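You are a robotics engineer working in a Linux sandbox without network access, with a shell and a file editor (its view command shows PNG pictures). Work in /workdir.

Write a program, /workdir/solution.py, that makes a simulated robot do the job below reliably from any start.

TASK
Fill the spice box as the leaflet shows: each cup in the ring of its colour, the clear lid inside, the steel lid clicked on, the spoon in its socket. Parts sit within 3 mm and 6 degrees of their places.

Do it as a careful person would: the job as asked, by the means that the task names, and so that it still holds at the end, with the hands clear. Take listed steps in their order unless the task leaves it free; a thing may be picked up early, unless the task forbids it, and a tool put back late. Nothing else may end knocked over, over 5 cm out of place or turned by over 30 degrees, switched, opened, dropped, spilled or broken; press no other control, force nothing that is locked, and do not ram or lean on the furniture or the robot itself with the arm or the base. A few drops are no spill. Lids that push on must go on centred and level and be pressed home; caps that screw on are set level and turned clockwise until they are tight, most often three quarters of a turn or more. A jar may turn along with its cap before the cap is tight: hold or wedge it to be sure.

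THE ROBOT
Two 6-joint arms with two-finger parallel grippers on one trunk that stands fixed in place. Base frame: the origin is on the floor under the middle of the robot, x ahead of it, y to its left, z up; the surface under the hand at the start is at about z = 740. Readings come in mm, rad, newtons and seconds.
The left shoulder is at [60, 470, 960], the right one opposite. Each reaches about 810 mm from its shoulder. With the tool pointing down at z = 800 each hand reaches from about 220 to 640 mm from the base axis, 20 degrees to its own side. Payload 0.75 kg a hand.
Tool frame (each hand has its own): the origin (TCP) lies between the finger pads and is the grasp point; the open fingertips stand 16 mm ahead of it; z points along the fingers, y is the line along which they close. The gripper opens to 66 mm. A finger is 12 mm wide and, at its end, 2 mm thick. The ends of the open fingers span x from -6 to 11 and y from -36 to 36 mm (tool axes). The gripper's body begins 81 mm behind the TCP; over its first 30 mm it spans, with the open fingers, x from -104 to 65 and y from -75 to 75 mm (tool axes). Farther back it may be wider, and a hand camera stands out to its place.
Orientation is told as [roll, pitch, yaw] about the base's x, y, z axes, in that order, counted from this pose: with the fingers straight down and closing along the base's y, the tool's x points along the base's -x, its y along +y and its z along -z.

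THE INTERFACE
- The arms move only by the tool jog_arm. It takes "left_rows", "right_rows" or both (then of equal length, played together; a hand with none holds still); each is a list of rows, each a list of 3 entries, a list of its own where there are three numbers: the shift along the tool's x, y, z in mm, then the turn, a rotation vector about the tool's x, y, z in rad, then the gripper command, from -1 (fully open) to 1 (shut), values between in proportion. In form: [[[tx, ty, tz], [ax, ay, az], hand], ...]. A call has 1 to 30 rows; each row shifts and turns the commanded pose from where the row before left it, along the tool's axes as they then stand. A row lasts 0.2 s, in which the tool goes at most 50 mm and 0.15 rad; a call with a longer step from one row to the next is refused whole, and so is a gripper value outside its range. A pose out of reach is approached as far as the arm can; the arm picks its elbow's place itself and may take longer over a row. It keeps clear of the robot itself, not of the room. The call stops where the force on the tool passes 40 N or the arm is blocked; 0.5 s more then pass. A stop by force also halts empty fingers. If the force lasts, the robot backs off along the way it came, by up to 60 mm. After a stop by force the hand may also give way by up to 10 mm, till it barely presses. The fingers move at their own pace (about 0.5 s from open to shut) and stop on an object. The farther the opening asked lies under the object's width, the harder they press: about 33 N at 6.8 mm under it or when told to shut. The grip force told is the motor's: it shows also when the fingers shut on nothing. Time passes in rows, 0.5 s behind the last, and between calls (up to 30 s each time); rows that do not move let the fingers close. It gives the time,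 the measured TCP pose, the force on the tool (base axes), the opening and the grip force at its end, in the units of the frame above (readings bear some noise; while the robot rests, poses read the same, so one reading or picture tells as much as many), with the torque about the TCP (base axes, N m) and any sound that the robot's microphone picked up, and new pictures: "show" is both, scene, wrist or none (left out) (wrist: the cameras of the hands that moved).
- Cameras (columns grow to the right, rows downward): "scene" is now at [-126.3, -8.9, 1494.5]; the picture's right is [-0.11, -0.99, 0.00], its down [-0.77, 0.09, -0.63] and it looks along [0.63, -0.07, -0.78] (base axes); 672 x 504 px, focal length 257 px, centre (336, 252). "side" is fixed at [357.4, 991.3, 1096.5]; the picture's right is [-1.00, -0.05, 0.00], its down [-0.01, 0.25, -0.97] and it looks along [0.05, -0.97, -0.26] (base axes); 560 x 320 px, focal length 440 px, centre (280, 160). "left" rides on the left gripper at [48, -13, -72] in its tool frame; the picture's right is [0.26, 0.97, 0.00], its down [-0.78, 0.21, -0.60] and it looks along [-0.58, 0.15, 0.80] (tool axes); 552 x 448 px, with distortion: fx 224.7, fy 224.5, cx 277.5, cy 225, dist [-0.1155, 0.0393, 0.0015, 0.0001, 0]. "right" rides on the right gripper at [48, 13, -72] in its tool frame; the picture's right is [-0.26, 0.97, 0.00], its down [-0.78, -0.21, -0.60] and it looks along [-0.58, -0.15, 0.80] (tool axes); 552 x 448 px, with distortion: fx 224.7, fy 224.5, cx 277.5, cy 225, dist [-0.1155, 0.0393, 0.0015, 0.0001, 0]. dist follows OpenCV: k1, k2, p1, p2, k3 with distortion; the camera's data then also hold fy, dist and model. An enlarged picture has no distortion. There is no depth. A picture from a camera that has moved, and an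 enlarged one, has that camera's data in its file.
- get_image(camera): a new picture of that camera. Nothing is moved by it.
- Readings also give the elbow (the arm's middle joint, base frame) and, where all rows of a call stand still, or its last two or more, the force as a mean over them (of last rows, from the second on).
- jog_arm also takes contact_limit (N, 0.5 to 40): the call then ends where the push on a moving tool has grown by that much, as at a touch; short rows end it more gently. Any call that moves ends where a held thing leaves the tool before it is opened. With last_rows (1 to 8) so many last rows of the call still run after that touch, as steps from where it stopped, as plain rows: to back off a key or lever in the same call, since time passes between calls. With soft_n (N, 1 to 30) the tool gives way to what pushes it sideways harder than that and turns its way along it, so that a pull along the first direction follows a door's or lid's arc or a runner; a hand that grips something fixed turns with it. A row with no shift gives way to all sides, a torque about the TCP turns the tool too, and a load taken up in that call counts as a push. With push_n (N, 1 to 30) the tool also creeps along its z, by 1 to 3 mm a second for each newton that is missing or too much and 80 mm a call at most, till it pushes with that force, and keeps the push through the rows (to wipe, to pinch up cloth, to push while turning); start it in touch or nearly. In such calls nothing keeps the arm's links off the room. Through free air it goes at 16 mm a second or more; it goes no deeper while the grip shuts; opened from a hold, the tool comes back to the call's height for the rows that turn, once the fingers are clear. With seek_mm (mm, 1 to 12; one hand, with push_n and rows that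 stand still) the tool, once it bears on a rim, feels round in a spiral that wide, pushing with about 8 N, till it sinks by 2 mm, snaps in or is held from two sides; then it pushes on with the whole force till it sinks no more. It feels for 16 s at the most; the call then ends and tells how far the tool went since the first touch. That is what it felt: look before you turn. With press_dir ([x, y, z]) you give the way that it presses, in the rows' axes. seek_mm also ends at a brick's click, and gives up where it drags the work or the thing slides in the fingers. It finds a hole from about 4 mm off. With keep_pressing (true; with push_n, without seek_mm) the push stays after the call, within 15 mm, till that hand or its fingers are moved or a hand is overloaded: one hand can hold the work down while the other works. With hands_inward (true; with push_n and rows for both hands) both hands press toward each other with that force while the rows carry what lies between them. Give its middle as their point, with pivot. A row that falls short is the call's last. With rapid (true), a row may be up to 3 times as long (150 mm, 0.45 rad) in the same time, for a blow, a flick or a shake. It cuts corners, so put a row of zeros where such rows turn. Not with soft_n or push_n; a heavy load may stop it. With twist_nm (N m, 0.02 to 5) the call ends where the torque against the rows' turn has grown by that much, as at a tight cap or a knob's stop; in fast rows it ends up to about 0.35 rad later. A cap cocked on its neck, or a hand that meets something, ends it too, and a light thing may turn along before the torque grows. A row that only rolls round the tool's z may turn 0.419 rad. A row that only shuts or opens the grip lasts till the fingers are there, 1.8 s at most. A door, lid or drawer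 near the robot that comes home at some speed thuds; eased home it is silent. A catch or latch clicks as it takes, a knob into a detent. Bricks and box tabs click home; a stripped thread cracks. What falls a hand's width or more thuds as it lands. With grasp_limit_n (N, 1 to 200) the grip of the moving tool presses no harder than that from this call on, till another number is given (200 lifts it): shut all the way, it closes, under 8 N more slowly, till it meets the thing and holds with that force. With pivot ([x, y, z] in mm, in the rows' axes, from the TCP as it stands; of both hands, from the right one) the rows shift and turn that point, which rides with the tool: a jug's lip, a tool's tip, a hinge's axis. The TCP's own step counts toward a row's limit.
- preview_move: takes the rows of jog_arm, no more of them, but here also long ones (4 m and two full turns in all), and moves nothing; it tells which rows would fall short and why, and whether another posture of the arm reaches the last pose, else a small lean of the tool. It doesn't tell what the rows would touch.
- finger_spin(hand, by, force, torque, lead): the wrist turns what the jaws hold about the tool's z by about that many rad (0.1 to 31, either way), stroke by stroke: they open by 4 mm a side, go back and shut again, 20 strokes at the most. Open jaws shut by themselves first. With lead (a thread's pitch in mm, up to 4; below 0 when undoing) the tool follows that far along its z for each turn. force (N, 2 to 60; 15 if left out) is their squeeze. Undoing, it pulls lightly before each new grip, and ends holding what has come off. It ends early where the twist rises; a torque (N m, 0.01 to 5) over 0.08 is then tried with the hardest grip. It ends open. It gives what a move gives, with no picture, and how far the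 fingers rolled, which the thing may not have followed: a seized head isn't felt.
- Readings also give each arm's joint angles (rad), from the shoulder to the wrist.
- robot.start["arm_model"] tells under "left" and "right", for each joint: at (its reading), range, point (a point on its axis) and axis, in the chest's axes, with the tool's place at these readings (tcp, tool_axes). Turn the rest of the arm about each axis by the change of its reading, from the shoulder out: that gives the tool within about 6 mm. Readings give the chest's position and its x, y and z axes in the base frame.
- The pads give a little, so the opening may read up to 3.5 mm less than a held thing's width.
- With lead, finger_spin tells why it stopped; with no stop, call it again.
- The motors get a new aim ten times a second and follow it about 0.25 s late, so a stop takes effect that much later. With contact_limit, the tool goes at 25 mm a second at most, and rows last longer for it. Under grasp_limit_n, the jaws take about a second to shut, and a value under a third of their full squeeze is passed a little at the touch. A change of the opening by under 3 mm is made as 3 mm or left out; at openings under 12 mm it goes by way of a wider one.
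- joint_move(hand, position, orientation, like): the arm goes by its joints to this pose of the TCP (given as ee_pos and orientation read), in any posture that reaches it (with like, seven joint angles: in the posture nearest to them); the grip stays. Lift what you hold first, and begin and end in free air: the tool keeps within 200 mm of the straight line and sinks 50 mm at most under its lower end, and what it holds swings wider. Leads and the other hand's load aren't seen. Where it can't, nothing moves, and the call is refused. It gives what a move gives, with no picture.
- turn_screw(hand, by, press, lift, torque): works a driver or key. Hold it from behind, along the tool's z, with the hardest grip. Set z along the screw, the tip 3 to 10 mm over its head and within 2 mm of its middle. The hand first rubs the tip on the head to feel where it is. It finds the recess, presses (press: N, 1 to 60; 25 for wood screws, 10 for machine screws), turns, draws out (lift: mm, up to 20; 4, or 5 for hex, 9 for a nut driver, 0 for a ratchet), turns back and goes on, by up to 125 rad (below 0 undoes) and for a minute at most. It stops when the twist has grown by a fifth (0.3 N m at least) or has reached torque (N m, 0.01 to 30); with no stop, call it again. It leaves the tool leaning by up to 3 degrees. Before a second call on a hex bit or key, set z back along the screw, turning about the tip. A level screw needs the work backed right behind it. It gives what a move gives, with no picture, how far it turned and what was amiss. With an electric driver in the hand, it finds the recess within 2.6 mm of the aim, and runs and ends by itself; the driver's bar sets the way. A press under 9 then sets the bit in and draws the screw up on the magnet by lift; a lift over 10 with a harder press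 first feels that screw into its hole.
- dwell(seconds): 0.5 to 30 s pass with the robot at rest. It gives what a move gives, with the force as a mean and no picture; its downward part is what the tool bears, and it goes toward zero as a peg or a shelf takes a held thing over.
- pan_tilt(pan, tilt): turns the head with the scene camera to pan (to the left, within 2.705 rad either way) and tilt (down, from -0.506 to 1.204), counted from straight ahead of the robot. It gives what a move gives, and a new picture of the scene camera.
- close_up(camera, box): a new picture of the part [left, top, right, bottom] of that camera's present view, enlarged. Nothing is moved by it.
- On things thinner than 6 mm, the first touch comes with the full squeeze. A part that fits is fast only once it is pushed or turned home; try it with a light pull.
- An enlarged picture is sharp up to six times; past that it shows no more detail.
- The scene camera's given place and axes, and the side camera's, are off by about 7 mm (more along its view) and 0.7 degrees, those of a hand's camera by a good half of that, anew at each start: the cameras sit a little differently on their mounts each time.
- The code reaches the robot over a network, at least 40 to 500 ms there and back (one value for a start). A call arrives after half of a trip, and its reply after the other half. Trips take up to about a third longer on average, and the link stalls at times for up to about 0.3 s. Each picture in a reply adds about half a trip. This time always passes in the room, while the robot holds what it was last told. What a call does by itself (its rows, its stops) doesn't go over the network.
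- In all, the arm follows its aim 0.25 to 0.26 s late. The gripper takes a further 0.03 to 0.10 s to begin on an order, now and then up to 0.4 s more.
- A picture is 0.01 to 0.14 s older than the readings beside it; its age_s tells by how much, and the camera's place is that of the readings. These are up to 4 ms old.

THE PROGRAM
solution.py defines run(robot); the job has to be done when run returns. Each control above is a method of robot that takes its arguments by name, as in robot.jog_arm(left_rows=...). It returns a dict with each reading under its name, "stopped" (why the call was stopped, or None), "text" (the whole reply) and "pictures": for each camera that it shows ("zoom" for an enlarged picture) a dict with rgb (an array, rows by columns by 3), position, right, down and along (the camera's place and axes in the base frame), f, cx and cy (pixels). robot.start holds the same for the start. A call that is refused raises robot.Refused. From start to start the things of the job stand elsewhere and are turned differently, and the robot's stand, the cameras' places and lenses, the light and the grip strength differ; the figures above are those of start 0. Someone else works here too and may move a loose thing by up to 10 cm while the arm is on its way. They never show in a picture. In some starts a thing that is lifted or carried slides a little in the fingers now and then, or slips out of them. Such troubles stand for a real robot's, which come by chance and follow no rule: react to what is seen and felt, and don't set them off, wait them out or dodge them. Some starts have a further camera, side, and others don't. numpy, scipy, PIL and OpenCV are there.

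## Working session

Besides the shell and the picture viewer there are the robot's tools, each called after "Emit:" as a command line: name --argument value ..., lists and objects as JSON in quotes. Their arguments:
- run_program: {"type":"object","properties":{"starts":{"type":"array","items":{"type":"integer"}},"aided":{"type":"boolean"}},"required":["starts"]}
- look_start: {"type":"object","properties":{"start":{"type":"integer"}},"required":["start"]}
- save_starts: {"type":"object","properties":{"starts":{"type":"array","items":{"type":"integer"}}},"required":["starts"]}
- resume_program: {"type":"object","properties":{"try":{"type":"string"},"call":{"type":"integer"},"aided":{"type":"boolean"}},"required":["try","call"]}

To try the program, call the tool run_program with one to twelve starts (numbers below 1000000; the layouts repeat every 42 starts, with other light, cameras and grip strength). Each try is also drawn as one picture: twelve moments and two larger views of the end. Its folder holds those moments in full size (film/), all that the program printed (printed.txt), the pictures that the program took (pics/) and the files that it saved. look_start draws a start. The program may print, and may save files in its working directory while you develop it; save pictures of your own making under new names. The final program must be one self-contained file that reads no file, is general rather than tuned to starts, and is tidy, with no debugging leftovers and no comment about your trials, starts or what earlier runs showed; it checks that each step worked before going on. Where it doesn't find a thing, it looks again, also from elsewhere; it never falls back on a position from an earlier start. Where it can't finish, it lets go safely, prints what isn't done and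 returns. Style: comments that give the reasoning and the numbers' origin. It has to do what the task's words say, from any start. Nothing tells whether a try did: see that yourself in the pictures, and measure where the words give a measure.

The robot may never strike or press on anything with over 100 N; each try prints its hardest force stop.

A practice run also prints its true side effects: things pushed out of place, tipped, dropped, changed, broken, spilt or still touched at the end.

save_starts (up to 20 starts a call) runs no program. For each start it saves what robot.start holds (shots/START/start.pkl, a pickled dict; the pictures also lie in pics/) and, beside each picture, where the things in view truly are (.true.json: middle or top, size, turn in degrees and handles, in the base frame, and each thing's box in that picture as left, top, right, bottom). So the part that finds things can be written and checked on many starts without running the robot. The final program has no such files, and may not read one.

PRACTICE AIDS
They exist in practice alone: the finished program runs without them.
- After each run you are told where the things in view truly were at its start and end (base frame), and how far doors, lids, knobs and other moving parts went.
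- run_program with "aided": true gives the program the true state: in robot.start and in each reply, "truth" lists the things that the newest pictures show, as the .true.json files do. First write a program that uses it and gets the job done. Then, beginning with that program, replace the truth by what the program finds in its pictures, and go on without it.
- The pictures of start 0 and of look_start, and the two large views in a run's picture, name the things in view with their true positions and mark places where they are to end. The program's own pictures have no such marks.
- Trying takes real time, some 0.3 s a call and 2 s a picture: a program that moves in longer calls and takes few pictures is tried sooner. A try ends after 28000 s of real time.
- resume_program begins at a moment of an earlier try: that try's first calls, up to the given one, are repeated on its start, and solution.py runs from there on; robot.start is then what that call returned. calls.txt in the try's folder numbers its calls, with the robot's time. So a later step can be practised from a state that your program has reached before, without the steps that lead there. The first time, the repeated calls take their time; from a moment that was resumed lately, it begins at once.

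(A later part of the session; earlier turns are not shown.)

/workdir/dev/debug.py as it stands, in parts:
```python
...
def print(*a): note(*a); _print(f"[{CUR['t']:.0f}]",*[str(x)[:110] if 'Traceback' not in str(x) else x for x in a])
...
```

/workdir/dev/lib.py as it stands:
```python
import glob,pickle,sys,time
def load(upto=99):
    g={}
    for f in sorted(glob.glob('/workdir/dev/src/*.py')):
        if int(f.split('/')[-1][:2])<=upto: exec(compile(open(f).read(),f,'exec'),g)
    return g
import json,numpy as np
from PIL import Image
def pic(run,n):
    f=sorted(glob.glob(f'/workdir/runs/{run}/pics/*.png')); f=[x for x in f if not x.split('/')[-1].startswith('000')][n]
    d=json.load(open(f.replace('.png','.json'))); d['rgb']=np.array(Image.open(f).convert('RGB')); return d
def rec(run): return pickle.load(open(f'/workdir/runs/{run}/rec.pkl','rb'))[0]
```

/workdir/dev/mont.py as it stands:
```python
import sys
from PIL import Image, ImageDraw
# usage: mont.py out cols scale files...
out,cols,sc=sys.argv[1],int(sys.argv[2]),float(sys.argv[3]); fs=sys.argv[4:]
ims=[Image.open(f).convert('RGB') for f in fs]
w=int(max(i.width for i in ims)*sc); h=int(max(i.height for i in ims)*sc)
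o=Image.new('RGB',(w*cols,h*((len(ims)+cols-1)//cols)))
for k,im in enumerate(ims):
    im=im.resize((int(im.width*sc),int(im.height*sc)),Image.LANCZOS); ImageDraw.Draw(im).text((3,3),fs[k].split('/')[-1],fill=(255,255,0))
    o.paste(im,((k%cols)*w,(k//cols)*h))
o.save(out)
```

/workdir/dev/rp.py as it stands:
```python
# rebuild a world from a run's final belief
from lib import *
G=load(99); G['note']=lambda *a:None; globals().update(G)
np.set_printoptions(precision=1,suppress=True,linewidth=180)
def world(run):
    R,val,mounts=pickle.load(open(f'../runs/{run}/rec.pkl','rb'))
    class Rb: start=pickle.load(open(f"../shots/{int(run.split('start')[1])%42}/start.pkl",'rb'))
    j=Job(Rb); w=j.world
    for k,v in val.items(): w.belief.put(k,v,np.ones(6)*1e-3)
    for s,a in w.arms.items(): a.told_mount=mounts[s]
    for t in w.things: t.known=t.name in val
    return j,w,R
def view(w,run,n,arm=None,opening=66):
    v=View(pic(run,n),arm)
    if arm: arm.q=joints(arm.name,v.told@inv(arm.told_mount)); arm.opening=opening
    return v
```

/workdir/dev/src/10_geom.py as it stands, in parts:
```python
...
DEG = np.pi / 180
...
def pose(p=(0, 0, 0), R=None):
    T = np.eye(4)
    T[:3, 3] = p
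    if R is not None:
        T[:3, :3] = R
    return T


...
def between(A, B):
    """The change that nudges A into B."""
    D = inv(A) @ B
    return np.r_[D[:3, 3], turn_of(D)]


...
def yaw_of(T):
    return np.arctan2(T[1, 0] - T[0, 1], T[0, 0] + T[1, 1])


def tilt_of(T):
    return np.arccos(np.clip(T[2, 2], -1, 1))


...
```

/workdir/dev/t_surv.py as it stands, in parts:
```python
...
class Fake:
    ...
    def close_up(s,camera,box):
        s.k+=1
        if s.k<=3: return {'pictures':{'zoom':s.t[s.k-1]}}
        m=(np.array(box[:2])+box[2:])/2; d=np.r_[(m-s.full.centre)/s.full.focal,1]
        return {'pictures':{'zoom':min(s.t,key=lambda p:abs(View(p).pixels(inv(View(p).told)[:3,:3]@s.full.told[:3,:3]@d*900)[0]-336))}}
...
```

View /workdir/dev/m.png

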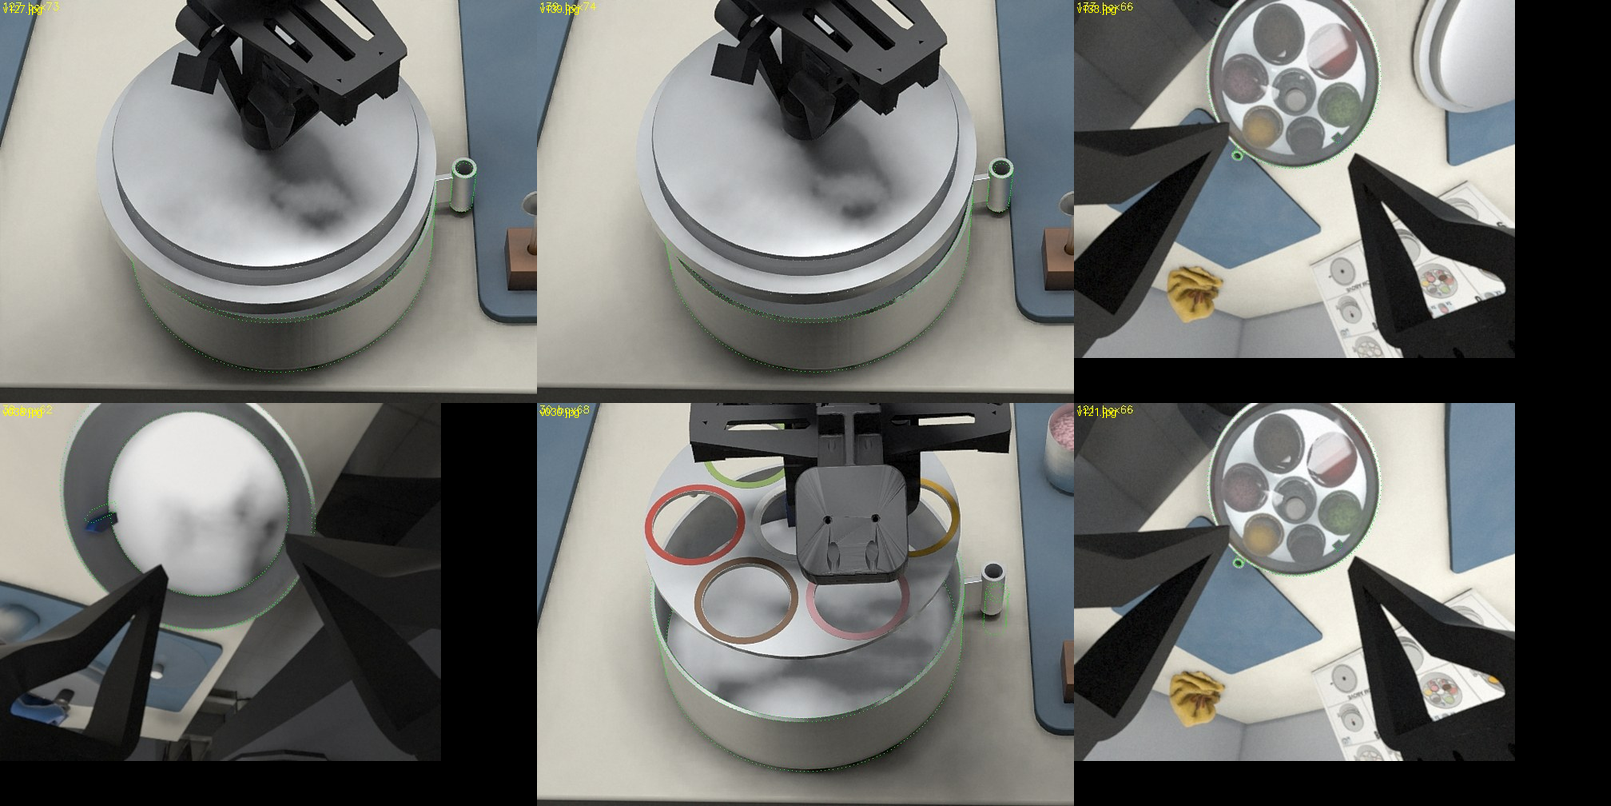

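```bash
cd /workdir/dev; cat > t_head.py <<'E'
from rp import *
for run in sys.argv[1:]:
    R,val,m=pickle.load(open(f'../runs/{run}/rec.pkl','rb')); print(run,between(pose(),val['scene'])*[1,1,1,57,57,57]); out={}
    for r in R:
        if r[0]=='see' and r[3] is None and r[6] in('box','steel lid','right board','left board','holder','spoon','clear lid'):
            cam=r[5]@val['scene']; X=cam@r[9][0]; B=r[10]; ray=X[:3,3]-cam[:3,3]; p=X[:3,3]+ray*(B[2,3]-X[2,3])/ray[2]
            out.setdefault(r[6],[]).append(f"{r[1]:.0f}:{(p-B[:3,3])[0]:.0f},{(p-B[:3,3])[1]:.0f}")
    for k,v in out.items(): print('  ',k,' '.join(v[::1+len(v)//22]))
E
python3 t_head.py 016_start59 016_start50 016_start46; sed -n '/^\[3[34][0-9]\]/p' ../runs/016_start59/log.txt | cut -c1-150
```

```text
016_start59 [ 0.1 -5.  -0.3 -0.5 -0.1 -0.7]
   right board 78:3,3 111:3,2 218:-2,-1 390:-2,-1 428:-1,-0 476:-1,-1 514:-1,-0 557:-1,-1 601:-1,-1 638:-2,-1 685:-1,-1 722:-1,-1 788:-1,-1 835:-1,-1 865:-1,-1 910:-1,-1
   left board 78:-2,2 111:-2,1 218:-2,-2 390:-1,-1 428:-1,-1 476:-1,-1 514:-1,-1 557:-1,-1 601:-1,-1 638:-1,-2 685:-1,-1 722:-1,-2 788:-1,-2 835:-1,-2 865:-1,-2 910:-1,-2
   box 78:0,3 165:-2,-2 218:-3,-2 267:-2,-2 390:-3,-5 476:-4,-5 557:-4,-4 638:-4,-4 722:-3,-3 788:-0,1 835:-1,-3 910:-0,-1
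   holder 78:4,4 111:3,3 218:-1,0 390:-2,-3
   steel lid 78:-3,3 111:-2,2 218:-2,-2 390:-1,-1 428:-1,-1 476:-1,-1 514:-1,-1 557:-1,-1 601:-1,-1 638:-1,-2 685:-1,-1 722:-1,-2 788:0,-1
   clear lid 78:-1,1 111:-1,1 218:-2,-2 390:-1,-1 428:-1,-1 476:-1,-1 514:-1,-1 557:-1,-1 601:-1,-1 638:-1,-1 685:-1,-1 722:-2,-3
   spoon 884:0,0 888:-0,-0 903:0,-0 910:0,-0
016_start50 [-4.4 -3.4  7.5  0.2  0.4 -0.1]
   right board 73:2,2 118:1,1 150:2,2 172:2,2 245:0,1 332:0,1 370:0,1 407:-0,1 456:0,1 497:-0,1 534:-0,1 565:-0,1 600:-0,1 636:-0,1 682:-0,1 704:-0,1 737:-0,1
   left board 73:3,1 118:2,1 150:2,1 172:1,1 245:1,1 332:1,0 370:1,0 407:1,0 456:1,0 497:1,0 534:1,0 565:1,0 600:1,0 636:1,-0 682:-0,0 704:-0,0 737:-0,0
   holder 73:2,1 118:2,0 150:2,2 172:2,2 332:0,0
   steel lid 73:3,1 118:2,1 150:2,2 172:1,2 245:0,1 332:1,1 370:1,1 407:1,1 456:1,1 497:1,1 534:1,0 565:1,0 600:1,0 636:1,-0
   clear lid 73:3,2 118:2,1 150:2,2 172:2,2 245:1,1 332:1,1 370:1,1 407:1,1 456:1,1 497:1,1 534:1,1 565:1,1 600:1,1 636:1,1
   box 118:1,-1 150:1,-0 172:1,1 199:0,1 210:-0,0 245:-0,0 275:-1,2 285:-1,2 332:-1,1 370:-1,2 407:-1,1 456:-1,1 497:-1,1 534:-1,1 565:-1,1 600:-1,1 636:-0,0 659:-0,-0 682:1,1 704:1,1 737:1,-0
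   spoon 716:-0,-0 720:0,-0 731:0,0 737:0,0
016_start46 [-3.6 -2.8  9.7 -0.5  0.3  0.3]
   right board 74:1,4 107:-1,3 162:-3,1 203:-2,1 249:-2,1 290:-2,1 327:-3,1 366:-2,1 397:-2,1 439:-2,1 475:-2,1 523:-2,1 550:-2,1 588:-3,0
   left board 74:-2,3 107:-2,2 162:-1,-1 203:-1,-0 249:-1,-0 290:-2,-0 327:-2,-1 366:-2,-1 397:-2,-1 439:-2,-1 475:-2,-1 523:-2,-1 550:-2,-0 588:-2,-0
   box 74:-1,3 107:-1,2 146:-2,-1 162:-2,-1 203:-2,-0 249:-2,-0 290:-2,-0 327:-2,-0 366:-2,-0 397:-2,-0 439:-2,0 475:-2,-0 500:-2,-0 523:-0,0 550:-4,-1 588:2,-1
   holder 74:1,4 107:-0,3 162:-1,-0
   steel lid 74:-2,3 107:-2,2 162:-1,-1 203:-1,-1 249:-1,-1 290:-1,-1 327:-1,-1 366:-1,-1 397:-2,-1 439:-2,-1 475:-2,-1
   clear lid 74:-1,3 107:-1,2 162:-1,-0 203:-1,0 249:-1,-0 290:-1,0 327:-1,-0 366:-1,-0 397:-1,-0 439:-1,-0 475:-0,-0
   spoon 564:-2,-0 568:-1,-1 582:2,0 588:1,-0
[331] down [-1.4 -3.4  7. ] [-2.1, -2.0, 10.0]
[337] mouth [ 0.9 -1.6  0. ] [-4.9 -8.   5. ]
[340] down [-3.1 -7.2  6.5] [-7.1, -15.5, 12.1]
[342] v48 r holder HELD True 0.36/0.66 MOVED 372 [ 1.9  0.7  4.1 -2.  -7.7  1.8] T[337  45 858]e[4 2 0]y1@4t8/9
[342] v49 r box unseen
[342] v50 s box  True 0.19/0.72 MOVED 521 [-5.  -9.   0.9 -0.1 -0.1  8. ] T[343  39 768]e[4 2 1]y0@11
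```

```bash
cd /workdir/dev; grep -E "^\[(3[4-9]|4[0-4])[0-9]\]" ../runs/016_start59/log.txt | cut -c1-150 | head -32; cat > t_head2.py <<'E'
from rp import *
run='016_start59'; R,val,m=pickle.load(open(f'../runs/{run}/rec.pkl','rb'))
for r in R:
    if r[0]=='see' and r[6] in('box','right board','left board','steel lid') and (r[6]=='box' or 700<r[1]<730) and 330<r[1]<840 and not 430<r[1]<680:
        X=r[5]@val['scene']@r[9][0] if r[3] is None else None
        print(int(r[1]),r[2],r[3],r[6],r[10][:3,3],None if X is None else (X[:3,3],round(tilt_of(X)/DEG,1),round(yaw_of(X)/DEG,1)),round(r[9][3],2))
E
python3 t_head2.py
```

```text
[340] down [-3.1 -7.2  6.5] [-7.1, -15.5, 12.1]
[342] v48 r holder HELD True 0.36/0.66 MOVED 372 [ 1.9  0.7  4.1 -2.  -7.7  1.8] T[337  45 858]e[4 2 0]y1@4t8/9
[342] v49 r box unseen
[342] v50 s box  True 0.19/0.72 MOVED 521 [-5.  -9.   0.9 -0.1 -0.1  8. ] T[343  39 768]e[4 2 1]y0@11
[356] mouth [0. 0. 0.] [-4.2 -6.1  4.9]
[359] down [-2.1 -1.6  3.3] [0.2, -0.4, 5.4]
[366] mouth [1.8 0.  0. ] [-4.2 -6.7  6.6]
[369] down [-2.8 -4.9  2.8] [-6.0, -8.9, 6.4]
[375] mouth [0.9 1.6 0. ] [ -6.4 -11.1   3.7]
[378] down [-4.8 -5.7  0.6] [1.0, 1.8, 5.4]
[381] v51 r holder  True 0.70/0.70  545 [-2.7 -7.7  0.9 -0.1  0.1  0.9] T[337  44 755]e[5 4 1]y0@12
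[381] seated holder [-1.1 -1.8  0.4] [ 0.2 -0.1  0.9]
[390] survey box:[342  50 741]y11T[339  32 768]e[6 5 1]y0@11 holder:[342  48 746]y12T[337  44 755]e[5 4 1]y0@12
[390] plan salt 8.40 right 10.00
[390] > pick salt call 216
[399] v55 r salt  True 0.52/0.69 MOVED 114 [ 0.3  2.9  1.   0.5 -0.5 -0. ] T[ 398 -176  770]e[5 4 1]
[402] v56 r salt  True 0.86/0.86  254 [-0.3 -0.2 -0.   0.  -0.   0. ] T[ 398 -176  770]e[5 4 1]
[410] v57 r salt HELD True 0.82/0.82  286 [ 0.1 -0.1 -0.1 -0.3  0.2 -0. ] T[ 398 -176  800]e[5 3 0]
[410] > insert right call 227
[414] v58 r salt HELD True 0.87/0.87  285 [-0.   0.  -0.1 -0.1  0.2 -0. ] T[340  41 832]e[5 4 1]
[414] v59 r holder  True 0.73/0.73  490 [ 0.5  0.2  0.5  0.1  0.  -0. ] T[337  44 755]e[5 3 1]y0@12
[418] mouth [0. 0. 0.] [-0.5  0.2  4.7]
[420] down [ 0.3  1.2 -0.2] [0.5, 0.8, 7.6]
[428] survey salt:[342  47 746]T[338  44 766]e[4 3 1]
[428] plan fennel 11.85 right 25.00
[428] > pick fennel call 239
[438] v63 r fennel  True 0.75/0.78  117 [-0.7  2.5 -1.  -0.3  0.2  0.4] T[ 398 -236  770]e[4 2 1]
[440] v64 r fennel  True 0.87/0.87  260 [ 0.3  0.7 -0.6 -0.3  0.   0.1] T[ 398 -236  770]e[4 2 1]
341 50 None box [344.7  53.4 740.5] (array([342.8,  51.9, 740.4]), np.float64(0.1), np.float64(11.1)) 0.72
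390 53 None box [342.4  49.7 740.8] (array([341.2,  45.2, 738.6]), np.float64(0.5), np.float64(10.9)) 0.65
428 61 None box [342.3  49.5 740.8] (array([341.2,  45.2, 738.7]), np.float64(0.5), np.float64(10.9)) 0.66
684 109 None box [342.7  48.9 740.9] (array([339.8,  45. , 739.9]), np.float64(0.2), np.float64(11.0)) 0.69
693 111 left box [342.3  48.4 740.9] None 0.64
709 116 left box [341.9  48.1 741. ] None 0.76
722 118 None right board [ 452.8 -217.5  739.6] (array([ 451.3, -218.3,  740.3]), np.float64(0.2), np.float64(1.3)) 0.91
722 120 None left board [440.6 372.9 738.9] (array([439.9, 371.5, 738.3]), np.float64(0.1), np.float64(-4.2)) 0.93
722 119 None box [342.   48.2 741.1] (array([339.6,  45. , 740.1]), np.float64(0.2), np.float64(11.1)) 0.7
722 120 None steel lid [514.7 427.5 749.3] (array([513.5, 425.8, 749.1]), np.float64(0.1), np.float64(-0.1)) 0.68
730 121 left box [342.   48.1 741. ] None 0.66
748 127 None box [339.1  44.3 741.2] (array([339.1,  45. , 741.1]), np.float64(0.1), np.float64(11.0)) 0.73
788 131 None box [339.1  44.3 741.2] (array([339.3,  45.1, 740.6]), np.float64(0.1), np.float64(11.2)) 0.71
796 133 left box [341.8  48.2 741.2] None 0.66
811 139 None box [341.3  48.5 741.2] (array([339.3,  45.1, 740.9]), np.float64(0.0), np.float64(11.0)) 0.74
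835 141 None box [341.3  48.5 741.2] (array([340.6,  45.2, 741. ]), np.float64(0.2), np.float64(10.7)) 0.85
```

```bash
cd /workdir/runs; for d in 016_*; do echo "$d $(grep -B1 'press 8 ' $d/log.txt | grep down | sed 's/.*down//; s/\] \[.*/]/' | tr '\n' ' ') snap: $(grep -A1 SOUND $d/log.txt | grep press | sed 's/.*press//' | tr '\n' ' ') downs: $(grep -c ' down ' $d/log.txt)"; done; grep -h SOUND 016_*/log.txt | grep -v snap | sort | uniq -c; for s in 47 53; do echo == $s; grep -B5 -A16 "STOP" 016_start$s/log.txt | cut -c1-150; done; echo == 50; grep -B3 -A22 Trouble 016_start50/log.txt | cut -c1-150
```

```text
016_start42  [ 0.9 -0.1  1.3]  snap:  20 [-0.7  1.2 -2.8] [4.7, -4.8, 19.2]  downs: 12
016_start45  [ 1.1 -0.7  2.2]  snap:  20 [-3.5  3.6 -4.6] [5.8, -5.6, 16.5]  downs: 11
016_start46  [ 0.9 -0.4  1. ]  snap:  26 [-0.6  0.7 -4.2] [4.9, -6.1, 26.2]  downs: 12
016_start47  [ 0.1 -0.2  0.6]  snap:  26 [-0.5  1.6 -5.3] [1.0, -4.3, 21.2]  downs: 12
016_start50  [ 0.8 -0.2  1.8]  snap:  26 [-1.   1.8 -3. ] [9.4, -12.4, 23.2]  downs: 19
016_start51  [ 0.  -1.7  2.3]  snap:  26 [-0.1  1.1  0.5] [9.6, -10.7, 21.4]  downs: 11
016_start52  [0.9 0.5 1.4]  snap:  20 [-0.7  1.4  1.1] [4.8, -5.6, 22.3]  downs: 16
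016_start53  [ 0.6 -0.1  0.9]  snap:  26 [-2.2  2.6 -3.1] [9.0, -12.0, 21.1]  downs: 16
016_start56  [ 1.  -0.8  1.3]  snap:  20 [-1.   0.8  0.4] [1.9, -2.2, 20.2]  downs: 11
016_start59  [ 0.4 -3.1  5.2]  [-0.1 -1.5  2.7]  snap:  20 [-0.4  0.8 -0.1] [-3.8, 1.5, 19.6]  downs: 23
016_start60  [ 0.8 -1.6  4.3]  snap:  20 [-1.3  1.4 -0.5] [4.0, -4.3, 16.9]  downs: 11
016_start61  [1.3 0.4 1.8]  snap:  26 [-3.2  4.2 -3.6] [11.0, -15.3, 19.8]  downs: 11
== 47
[383] > pick rock salt call 219
[389] v78 l rock salt  True 0.65/0.65  116 [ 6.5 -3.6  2.1 -0.1 -0.  -0. ] T[309 458 770]e[1 1 1]
[391] v79 l rock salt  True 0.86/0.86  253 [-0.3 -0.4  0.1 -0.  -0.1 -0. ] T[309 458 770]e[1 1 1]
[396] v80 l rock salt HELD True 0.87/0.87  285 [ 0.2 -0.1  0.   0.  -0.3 -0. ] T[310 459 802]e[1 1 1]
[396] > insert left call 227
[398] STOP left stopped in row 4 (left hand): the held thing left the tool; the commanded pose is now the  [311.6 408.5 852.4] call 228
[398] Trouble: stopped in row 4 (left hand): the held thing left the tool.
[398] > recover call 228
[402]   find rock salt  0.37 0.74 [328.  471.4 769.8] 0.09
[402] survey rock salt:[328 471 749]T[329 469 770]e[-1  2  0]
[402] plan rock salt 6.29 left 10.00
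[402] > pick rock salt call 233
[410] v84 l rock salt  True 0.53/0.66 MOVED 116 [ 2.7 -1.4  2.  -0.3  0.4 -0. ] T[329 469 770]e[2 1 1]
[412] v85 l rock salt  True 0.86/0.86  253 [-0.4 -0.   0.  -0.1 -0.3  0. ] T[329 469 770]e[1 1 1]
[416] v86 l rock salt HELD True 0.87/0.87  293 [ 0.  -0.1  0.  -0.1 -0.3  0. ] T[327 469 799]e[1 1 0]
[416] > insert left call 241
[422] v87 l rock salt HELD True 0.82/0.82  293 [ 0.  -0.   0.  -0.1 -0.1 -0. ] T[286  37 829]e[0 2 0]
[422] v88 l holder  True 0.78/0.78  228 [ 0.9  1.2 -0.5  0.1 -0.1 -0. ] T[331  65 755]e[0 1 0]y1@3
[431] mouth [0. 0. 0.] [ 0.7 -0.9  3.4]
[433] down [ 0.4  0.1 -0. ] [0.8, -1.0, 2.1]
[441] survey rock salt:[285  35 745]T[284  34 766]e[1 1 0]
[441] plan cumin 13.63 right 20.00
== 53
[467] > pick steel lid call 274
[472] v97 l steel lid  True 0.78/0.79  218 [ 1.7 -0.9  0.7 -0.1 -0.5 -0. ] T[502 358 774]e[-7  0  1]
[474] v98 l steel lid  True 0.83/0.83  218 [ 0.1 -0.2  0.4  0.  -0.3 -0.1] T[502 358 774]e[-8  0  1]
[486] v99 l steel lid HELD True 0.82/0.82  190 [ 0.5  0.1  1.3  0.2 -0.5  0. ] T[501 358 800]e[-8  1  2]
[486] > insert left call 289
[489] STOP left stopped in row 5 (left hand): the held thing left the tool; the commanded pose is now the  [490.  301.1 884.6] call 290
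[489] Trouble: stopped in row 5 (left hand): the held thing left the tool.
[489] > recover call 290
[492]   find steel lid  0.61 0.77 [490.8 357.2 775.7] 0.33
[492] survey
[492] plan steel lid 4.51 left 18.00
[502] v103 l box  True 0.62/0.62  215 [-0.5  1.  -1.5  0.1  0.2 -0. ] T[442   9 768]e[-7  0  0]y0@3
[502] > pick steel lid call 296
[507] v104 l steel lid  True 0.80/0.80  218 [ 0.9 -0.6  1.7 -0.1 -0.4 -0. ] T[499 357 774]e[-7  0  1]
[509] v105 l steel lid  True 0.82/0.82  222 [-0.   0.3  0.6 -0.  -0.3  0. ] T[499 357 774]e[-7  1  1]
[513] v106 l steel lid HELD True 0.81/0.81  185 [ 0.3  0.1  0.6 -0.1 -0.8 -0. ] T[497 358 798]e[-7  1  2]
[513] > insert left call 304
[518] v107 l steel lid HELD True 0.81/0.81  186 [ 0.   0.   0.   0.  -0.1 -0. ] T[441  28 840]e[-7  1  0]
[518] v108 l box unseen
[527] mouth [0. 0. 0.] [1.7 3.5 2.7]
[528] down [ 0.6 -0.1  0.9] [-0.8, 1.2, 6.0]
[529] press 8 [-0.2  0.3  1.7] [-0.7, 0.9, 11.9]
== 50
[63] slid [ 0.2 -0.5  0.7] [6.0, -10.3, -3.0] [-0.  -2.2  1.4  0.1 -0.2 -0.1]
[64] slid [-1.3  0.3 -0.2] [5.2, -11.0, -3.1] [ 0.  -2.4  2.2  0.  -0.3 -0. ]
[66] v9 l box  False 0.20/0.13  267 [ 32.3 -14.    1.5  -0.1  -0.1 -12.8] T[555  -2 768]e[-135    5    0]y0@0
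[66] Trouble: the left hand does not see the box where it should be.
[66] > recover call 28
[73] v11 s box  False 0.13/0.15  497 [-16.2 -31.7   0.1  -0.    0.   -2.6] T[555  -2 768]e[-135    5    0]y0@0
[73]   find box  0.52 0.72 [552.6  13.2 769. ] 0.04
[73] survey left board:[453 308 739]y6T[456 306 744]e[-3  2 -1]y0@6 box:[553  13 740]y0T[555  -2 768]e[-2  2  0]y0@0
[73] > pick rock salt call 33
[73] > calibrate right call 33
[84] v14 r holder  True 0.70  161 [12.9 20.4 -5.7  0.1  0.9  6.4] T[ 581 -369  755]e[6 5 0]y1@-69t4/4
[84] v14 r right board  True 0.94  104 [-0.1 -2.4  0.1  0.6 -0.1  0.6] T[ 450 -265  755]e[3 3 0]y1@0
[84] v14 r box unseen
[84] v14 r steel lid unseen
[84] v14 r clear lid unseen
[87] v15 r box  True 0.62  267 [ 3.5  2.9 -0.7  0.1 -0.2  0.1] T[555  -2 768]e[2 6 0]y1@0
[87] v15 r holder  True 0.73  38 [ 1.8 -0.4  0.4 -0.1 -0.  -0.1] T[ 581 -369  755]e[3 3 0]y1@-69t4/4
[87] v15 r right board  True 0.98  65 [-0.   0.1  0.2 -0.1 -0.   0. ] T[ 450 -265  755]e[2 3 0]y0@0
[87] v15 r steel lid unseen
[87] v15 r clear lid unseen
[93] v16 r holder  True 0.76  421 [-0.8 -0.1  0.6  0.  -0.1 -0. ] T[ 581 -369  755]e[3 3 1]y1@-69t4/4
[93] v16 r right board  True 0.93  95 [-0.4 -0.2  0.1  0.1 -0.1  0.1] T[ 450 -265  755]e[0 2 0]y0@0
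[93] v16 r box  True 0.75  21 [0.2 1.4 1.2 0.1 0.  0. ] T[555  -2 768]e[0 4 0]y0@0
[93] v16 r steel lid unseen
[93] v16 r clear lid unseen
[98] v17 r rock salt  True 0.63/0.63  108 [ 0.6  0.6  1.  -0.1  0.   0. ] T[315 -27 761]e[-1  1  1]
```

```bash
cd /workdir/runs; for s in 42 46 50 52 53; do echo == $s; awk '/> insert/{buf=""; n=0} {if($0~/mouth|down|HELD| holder | box /) buf=buf "\n" $0} / down /{n++} /survey/{if(n>1) print buf; n=0; buf=""}' 016_start$s/log.txt | cut -c1-135; done
```

```text
== 42

[101] v17 r holder HELD True 0.65/0.65  447 [-0.3  0.   0.  -0.   0.1 -0. ] T[440  13 848]e[ 4 -8  0]y-1@-1
[101] v18 r box unseen
[112] mouth [0. 0. 0.] [0.7 1.5 4.5]
[115] down [1.5 2.1 5.5] [-2.5, -2.9, 9.4]
[117] v20 r holder HELD True 0.40/0.64 MOVED 410 [ 0.2  2.3  4.4  7.2 -2.4  0.5] T[445  14 858]e[ 4 -8 -1]y-1@-2t8/8
[117] v21 r box unseen
[132] mouth [0. 0. 0.] [-3.9 -6.1  1.4]
[135] down [-1.2 -1.1 -0.2] [-7.3, -10.9, 3.4]
[138] v23 r holder  True 0.64/0.64  556 [-1.  -1.4  0.9 -0.1  0.  -0.3] T[443  12 755]e[ 5 -7  0]y-1@-2
[138] seated holder [-0.5 -0.9  0.3] [-0.   0.  -0.3]
== 46

[417] v86 r cumin HELD True 0.88/0.87  201 [-0.  -0.  -0.2  0.   0.  -0. ] T[326  95 829]e[ 1 -1 -2]
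[417] v87 r holder  True 0.92/0.91  164 [-0.2 -1.2 -0.8 -0.1  0.1  0. ] T[375  67 755]e[ 3 -1 -1]y-0@2
[419] mouth [0. 0. 0.] [0.2 0.3 2.8]
[421] down [0.8 0.5 3.1] [-2.2, -7.1, 8.1]
[423] v88 r cumin HELD True 0.85/0.85  199 [ 0.5 -0.4 -2.7 -0.1 -0.5  0. ] T[327  94 829]e[2 0 0]
[423] v89 r holder  True 0.91/0.91  162 [ 0.  -0.1 -0.4  0.   0.  -0.2] T[376  68 755]e[ 2 -2 -1]y-0@2
[429] mouth [0. 0. 0.] [1.  0.8 6.1]
[431] down [1.3 1.3 2.1] [-0.7, -3.3, 6.8]
== 50

[199] v38 r holder HELD True 0.68/0.68  442 [ 0.   0.  -0.2 -0.1 -0.  -0.1] T[418   9 844]e[1 1 0]y0@2
[199] v39 r box unseen
[206] mouth [0. 0. 0.] [0.8 0.1 3.2]
[209] down [0.6 1.3 4.9] [-7.5, -12.7, 10.5]
[210] v41 r holder HELD True 0.35/0.73 MOVED 406 [ 2.   1.4  5.6  4.4 -7.3  0.3] T[422  10 851]e[1 1 0]y0@2t8/7
[210] v42 r box unseen
[223] mouth [0. 0. 0.] [ -8.2 -11.2   2.7]
[226] down [-4.1 -5.   6.6] [0.5, 0.9, 5.1]
[232] mouth [1.8 0.  0. ] [ -8.4 -10.3   3.5]
[235] down [-5.6 -8.1  0.9] [0.3, -0.1, 5.5]
[238] v44 r holder  False 0.19/0.20  547 [-3.8 -0.2 -1.8 -0.1  0.3 -2.4] T[411   0 776]e[ 12  12 -22]y-3@5t0/24
[245] v46 s box  True 0.29/0.70 MOVED 426 [-5.5 -8.  -0.3 -0.1 -0.3  0.1] T[416 -10 768]e[2 2 0]y0@2
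[245] v46 s holder  False 0.37/0.42  547 [-1.1 -0.3  0.3 -0.3  0.1 -0. ] T[410   2 765]e[  8   3 -11]y-4@6t0/16
[245]   find holder  0.52 0.83 [410.3   4.  766.2] 15.40
[245] review holder True [-10.1  -1.1  12.7]

[275] v52 l holder HELD True 0.65/0.66  426 [-0.2  0.  -0.1 -0.1  0.2 -0.1] T[415   4 852]e[1 2 0]y-0@2
[275] v53 l box unseen
[280] mouth [0. 0. 0.] [0.7 0.1 4. ]
[283] down [ 1.7 -0.   7.2] [-4.4, 7.4, 13.2]
[285] v55 l holder HELD True 0.42/0.66 MOVED 407 [ 0.7 -1.7  2.8 -5.7 -4.3 -0.3] T[417   3 856]e[ 0  1 -1]y0@2t8/8
[285] v56 l box unseen
[293] mouth [0. 0. 0.] [ 0.2 -0.5  2.7]
[296] down [ 2.  -0.6  6.8] [-8.1, 10.3, 9.4]
[300] mouth [1.8 0.  0. ] [-0.   0.7  3.4]
[303] down [ 1.5 -0.5  5.2] [-9.3, 11.9, 9.2]
[306] mouth [0.9 1.6 0. ] [-0.6  0.3  4.1]
[310] down [ 1.9 -0.6  5.7] [-3.4, 3.5, 8.9]
[315] mouth [-0.9  1.6  0. ] [0.1 0.5 3.8]
[318] down [ 0.6 -0.2  2.9] [-1.9, 4.1, 5.2]
[321] mouth [-1.8  0.   0. ] [ 0.1 -0.1  4.4]
[324] down [-0.  -0.5  2.1] [2.2, -4.7, 10.3]
[327] v58 l holder  True 0.69/0.69  529 [-0.6  0.2  0.5  0.1 -0.1  0.6] T[416   3 755]e[1 2 0]y1@2
[327] seated holder [-0.3  0.2  0.1] [ 0.  -0.   0.6]
== 52

[104] v17 r holder HELD True 0.71/0.71  379 [ 0.  -0.1 -0.2 -0.2 -0.1 -0.1] T[427   9 846]e[-2  0  0]y-0@-3
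[104] v18 r box unseen
[114] mouth [0. 0. 0.] [0.9 0.4 4.8]
[117] down [1.  2.3 6.5] [4.3, 5.6, 10.0]
[119] v20 r holder HELD True 0.52/0.72 MOVED 365 [ 1.7  1.2  3.9  4.6 -5.4 -0.2] T[424  10 854]e[-2  0  1]y-0@-3t7/6
[119] v21 r box unseen
[133] mouth [0. 0. 0.] [-4.7 -6.4  3.6]
[136] down [-4.1 -5.2  1.3] [-5.2, -8.5, 4.1]
[138] v23 r holder  False 0.16/0.25  534 [ 0.5 -0.4  1.5 -0.   0.1  0. ] T[419   4 790]e[  6   7 -35]y-5@2t0/17
[146] v25 s box  True 0.36/0.65 MOVED 424 [ -4.9 -10.5  -2.2   0.6  -0.6   1.2] T[417 -11 768]e[ 2 -1  0]y0@-2
[146] v25 s holder  False 0.35/0.43  547 [-0.5  1.3 -0.4  0.1  0.2 -0.1] T[426  10 786]e[ -7  -9 -31]y-3@1t1/16
[146]   find holder  0.60 0.85 [425.7   9.7 787.9] 15.47
[146] review holder True [ 8.4 10.3 33.6]

[191] v35 l holder HELD True 0.62/0.62  447 [-0.  -0.1 -0.2 -0.1 -0.   0.2] T[416   3 847]e[ 4 -3  0]y-1@-1
[191] v36 l box unseen
[196] mouth [0. 0. 0.] [-0.6 -0.1  4.5]
[199] down [0.6 0.4 5.9] [-4.0, 5.4, 14.3]
[201] v38 l holder HELD True 0.45/0.69 MOVED 440 [ 0.2 -2.   3.2 -8.2 -0.6  0.3] T[416  -1 856]e[ 4 -4  0]y-0@-2t9/9
[201] v39 l box unseen
[208] mouth [0. 0. 0.] [0.  0.2 4.5]
[212] down [ 0.8 -0.1  5.7] [1.7, -1.2, 12.1]
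[213] mouth [1.8 0.  0. ] [0.  0.6 4.7]
[216] down [ 1.5 -0.3  5.4] [-10.2, 14.3, 11.6]
[222] mouth [0.9 1.6 0. ] [ 1.8 -1.5  7.1]
[224] down [1.2 0.9 1.2] [0.2, 1.3, 9.6]
[228] v41 l holder  True 0.69/0.70  592 [-0.9 -0.4  0.3  0.   0.3 -0.1] T[416   1 755]e[ 4 -3  0]y-0@-2
[228] seated holder [-0.5 -0.3  0.1] [ 0.   0.2 -0.1]
== 53

[303] v63 r turmeric HELD True 0.91/0.91  256 [-0.  -0.1  0.1  0.  -0.  -0. ] T[445 -37 827]e[-8  1  1]
[303] v64 r holder  True 0.80/0.80  159 [-0.  -0.9 -0.2 -0.  -0.1  0.3] T[442  21 755]e[-8  1  0]y0@3
[312] mouth [0. 0. 0.] [ 0.8 -0.   5.3]
[314] down [ 8.1  8.1 19.3] [-2.0, -2.0, 16.0]
[315] v65 r turmeric HELD True 0.92/0.92  258 [-0.3 -0.6  0.4 -0.9  0.5 -0. ] T[445 -37 830]e[-8  1  1]
[315] v66 r holder  True 0.81/0.81  162 [-0.4 -0.6  0.5  0.   0.1 -0.1] T[441  20 755]e[-7  2  0]y0@3
[322] mouth [0. 0. 0.] [-0.2  0.7  4.5]
[324] down [ 5.7  7.8 18.9] [-6.8, -6.9, 18.0]
[329] mouth [1.8 0.  0. ] [1.8 0.  4.7]
[331] down [ 7.9  6.5 18.5] [-2.3, -4.0, 16.3]
[333] mouth [0.9 1.6 0. ] [-0.5 -0.3  4. ]
[335] down [ 3.2  5.1 16.2] [-3.9, -5.3, 16.8]
[338] mouth [-0.9  1.6  0. ] [0.6 0.5 3.7]
[340] down [ 0.6  4.4 11.7] [-6.2, -6.8, 16.3]
[342] mouth [-1.8  0.   0. ] [0.4 0.2 3.2]
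[344] down [-0.3  1.5 -2.1] [2.3, 1.4, 1.2]
```

```bash
cd /workdir/runs; awk '$0~/ (11[2-9]|19[5-9]|200)\.[0-9] s/ || /t=/' 016_start52/calls.txt | cut -c1-110 | head -24; head -3 016_start52/calls.txt | cut -c1-150; cat > /workdir/solution.py <<'E'
import numpy as np, cv2
def run(robot):
    w=robot.get_image(camera='scene')['pictures']['scene']
    p=np.array([425,5,775.])-w['position']; u=w['cx']+w['f']*(p@w['right'])/(p@w['along']); v=w['cy']+w['f']*(p@w['down'])/(p@w['along'])
    z=robot.close_up(camera='scene',box=[int(u-40),int(v-30),int(u+40),int(v+30)])['pictures']['zoom']
    cv2.imwrite('a.png',z['rgb'][...,::-1])
    for s in('left','right'): cv2.imwrite(s+'.png',robot.get_image(camera=s)['pictures'][s]['rgb'][...,::-1])
    cv2.imwrite('b.png',robot.close_up(camera='side',box=[200,130,340,230])['pictures']['zoom']['rgb'][...,::-1])
E
```

```text
52 112.8 s jog_arm
53 114.0 s jog_arm
54 117.0 s jog_arm
55 118.9 s jog_arm
56 119.0 s get_image
57 119.7 s get_image
102 195.2 s jog_arm
103 196.2 s jog_arm
104 199.2 s jog_arm
1 1.6 s joint_move
2 3.7 s joint_move
3 4.9 s pan_tilt
```

```bash
cd /workdir; sed -i "s/^    cv2.imwrite('b.png',\(.*\)$/    try: cv2.imwrite('b.png',\1\n    except Exception as e: print(e)/" solution.py; python3 -m py_compile solution.py && rm -rf __pycache__
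```

```text
(no output)
```

Emit:
resume_program --try "016_start52" --call 54

```text
start 52: the program ran to its end; ended at 118 s after 5 calls; force stops 0; side effects: dabba plate is still touched; picture: runs/017_start52/film.png
truly, at the start (base frame, mm): spice box middle [484.0, 29.0, 768.0], turned -92.0 degrees; cup holder middle [538.0, -340.0, 759.0], turned 84.0 degrees; salt cup middle [386.0, -225.0, 770.0], turned -87.0 degrees; turmeric cup middle [304.0, -378.0, 770.0], turned -66.0 degrees; mustard seed cup middle [424.0, -150.0, 770.0], turned -65.0 degrees; fennel cup middle [380.0, -302.0, 770.0], turned -87.0 degrees; chilli powder cup middle [578.0, -192.0, 770.0], turned 109.0 degrees; cumin cup middle [304.0, -49.0, 761.0], turned 125.0 degrees; rock salt cup middle [338.0, -162.0, 770.0], turned 12.0 degrees; clear inner lid middle [364.0, 254.0, 759.0], turned -91.0 degrees; spice spoon middle [297.0, -149.0, 791.0], turned -87.0 degrees; spice box lid middle [514.0, 378.0, 774.0], turned -91.0 degrees; spice board middle [438.0, -267.0, 755.0], turned -87.0 degrees; lid board middle [443.0, 319.0, 744.0], turned -91.0 degrees; yellow t-shirt middle [633.0, -591.0, 772.0], its own corners (two of the hem, then the upper outer ends) [[554.0, -595.0, 741.0], [626.0, -587.0, 741.0], [682.0, -689.0, 741.0], [578.0, -514.0, 741.0]], the middle of its top edge [717.0, -614.0, 745.0], 21% lying open
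truly, at the end (base frame, mm): spice box middle [425.0, -1.0, 768.0], turned -93.0 degrees; cup holder middle [427.0, 14.0, 765.0], turned -93.0 degrees; salt cup middle [386.0, -225.0, 770.0], turned -87.0 degrees; turmeric cup middle [304.0, -378.0, 770.0], turned -66.0 degrees; mustard seed cup middle [491.0, -211.0, 770.0], turned -66.0 degrees; fennel cup middle [380.0, -302.0, 770.0], turned -87.0 degrees; chilli powder cup middle [578.0, -192.0, 770.0], turned 109.0 degrees; cumin cup middle [304.0, -49.0, 761.0], turned 125.0 degrees; rock salt cup middle [338.0, -162.0, 770.0], turned 12.0 degrees; clear inner lid middle [364.0, 254.0, 759.0], turned -91.0 degrees; spice spoon middle [297.0, -149.0, 791.0], turned -87.0 degrees; spice box lid middle [514.0, 378.0, 774.0], turned -91.0 degrees; spice board middle [438.0, -267.0, 755.0], turned -87.0 degrees; lid board middle [443.0, 319.0, 744.0], turned -91.0 degrees; spice box leaflet middle [769.0, -48.0, 873.0], turned -95.0 degrees; blue napkin middle [642.0, 618.0, 765.0], its own corners [[600.0, 626.0, 741.0], [638.0, 728.0, 741.0], [592.0, 637.0, 789.0], [707.0, 494.0, 743.0]], 21% lying open
```

```bash
cd /workdir/dev; rm -f m.png; R=../runs/017_start52; ls $R; python3 mont.py m.png 2 1.0 $R/a.png $R/right.png $(ls $R/b.png 2>/dev/null) ../runs/016_start52/v015.jpg
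```

```text
a.png
b.png
calls.txt
film
film.png
left.png
pics
printed.txt
right.png
solution.py
```

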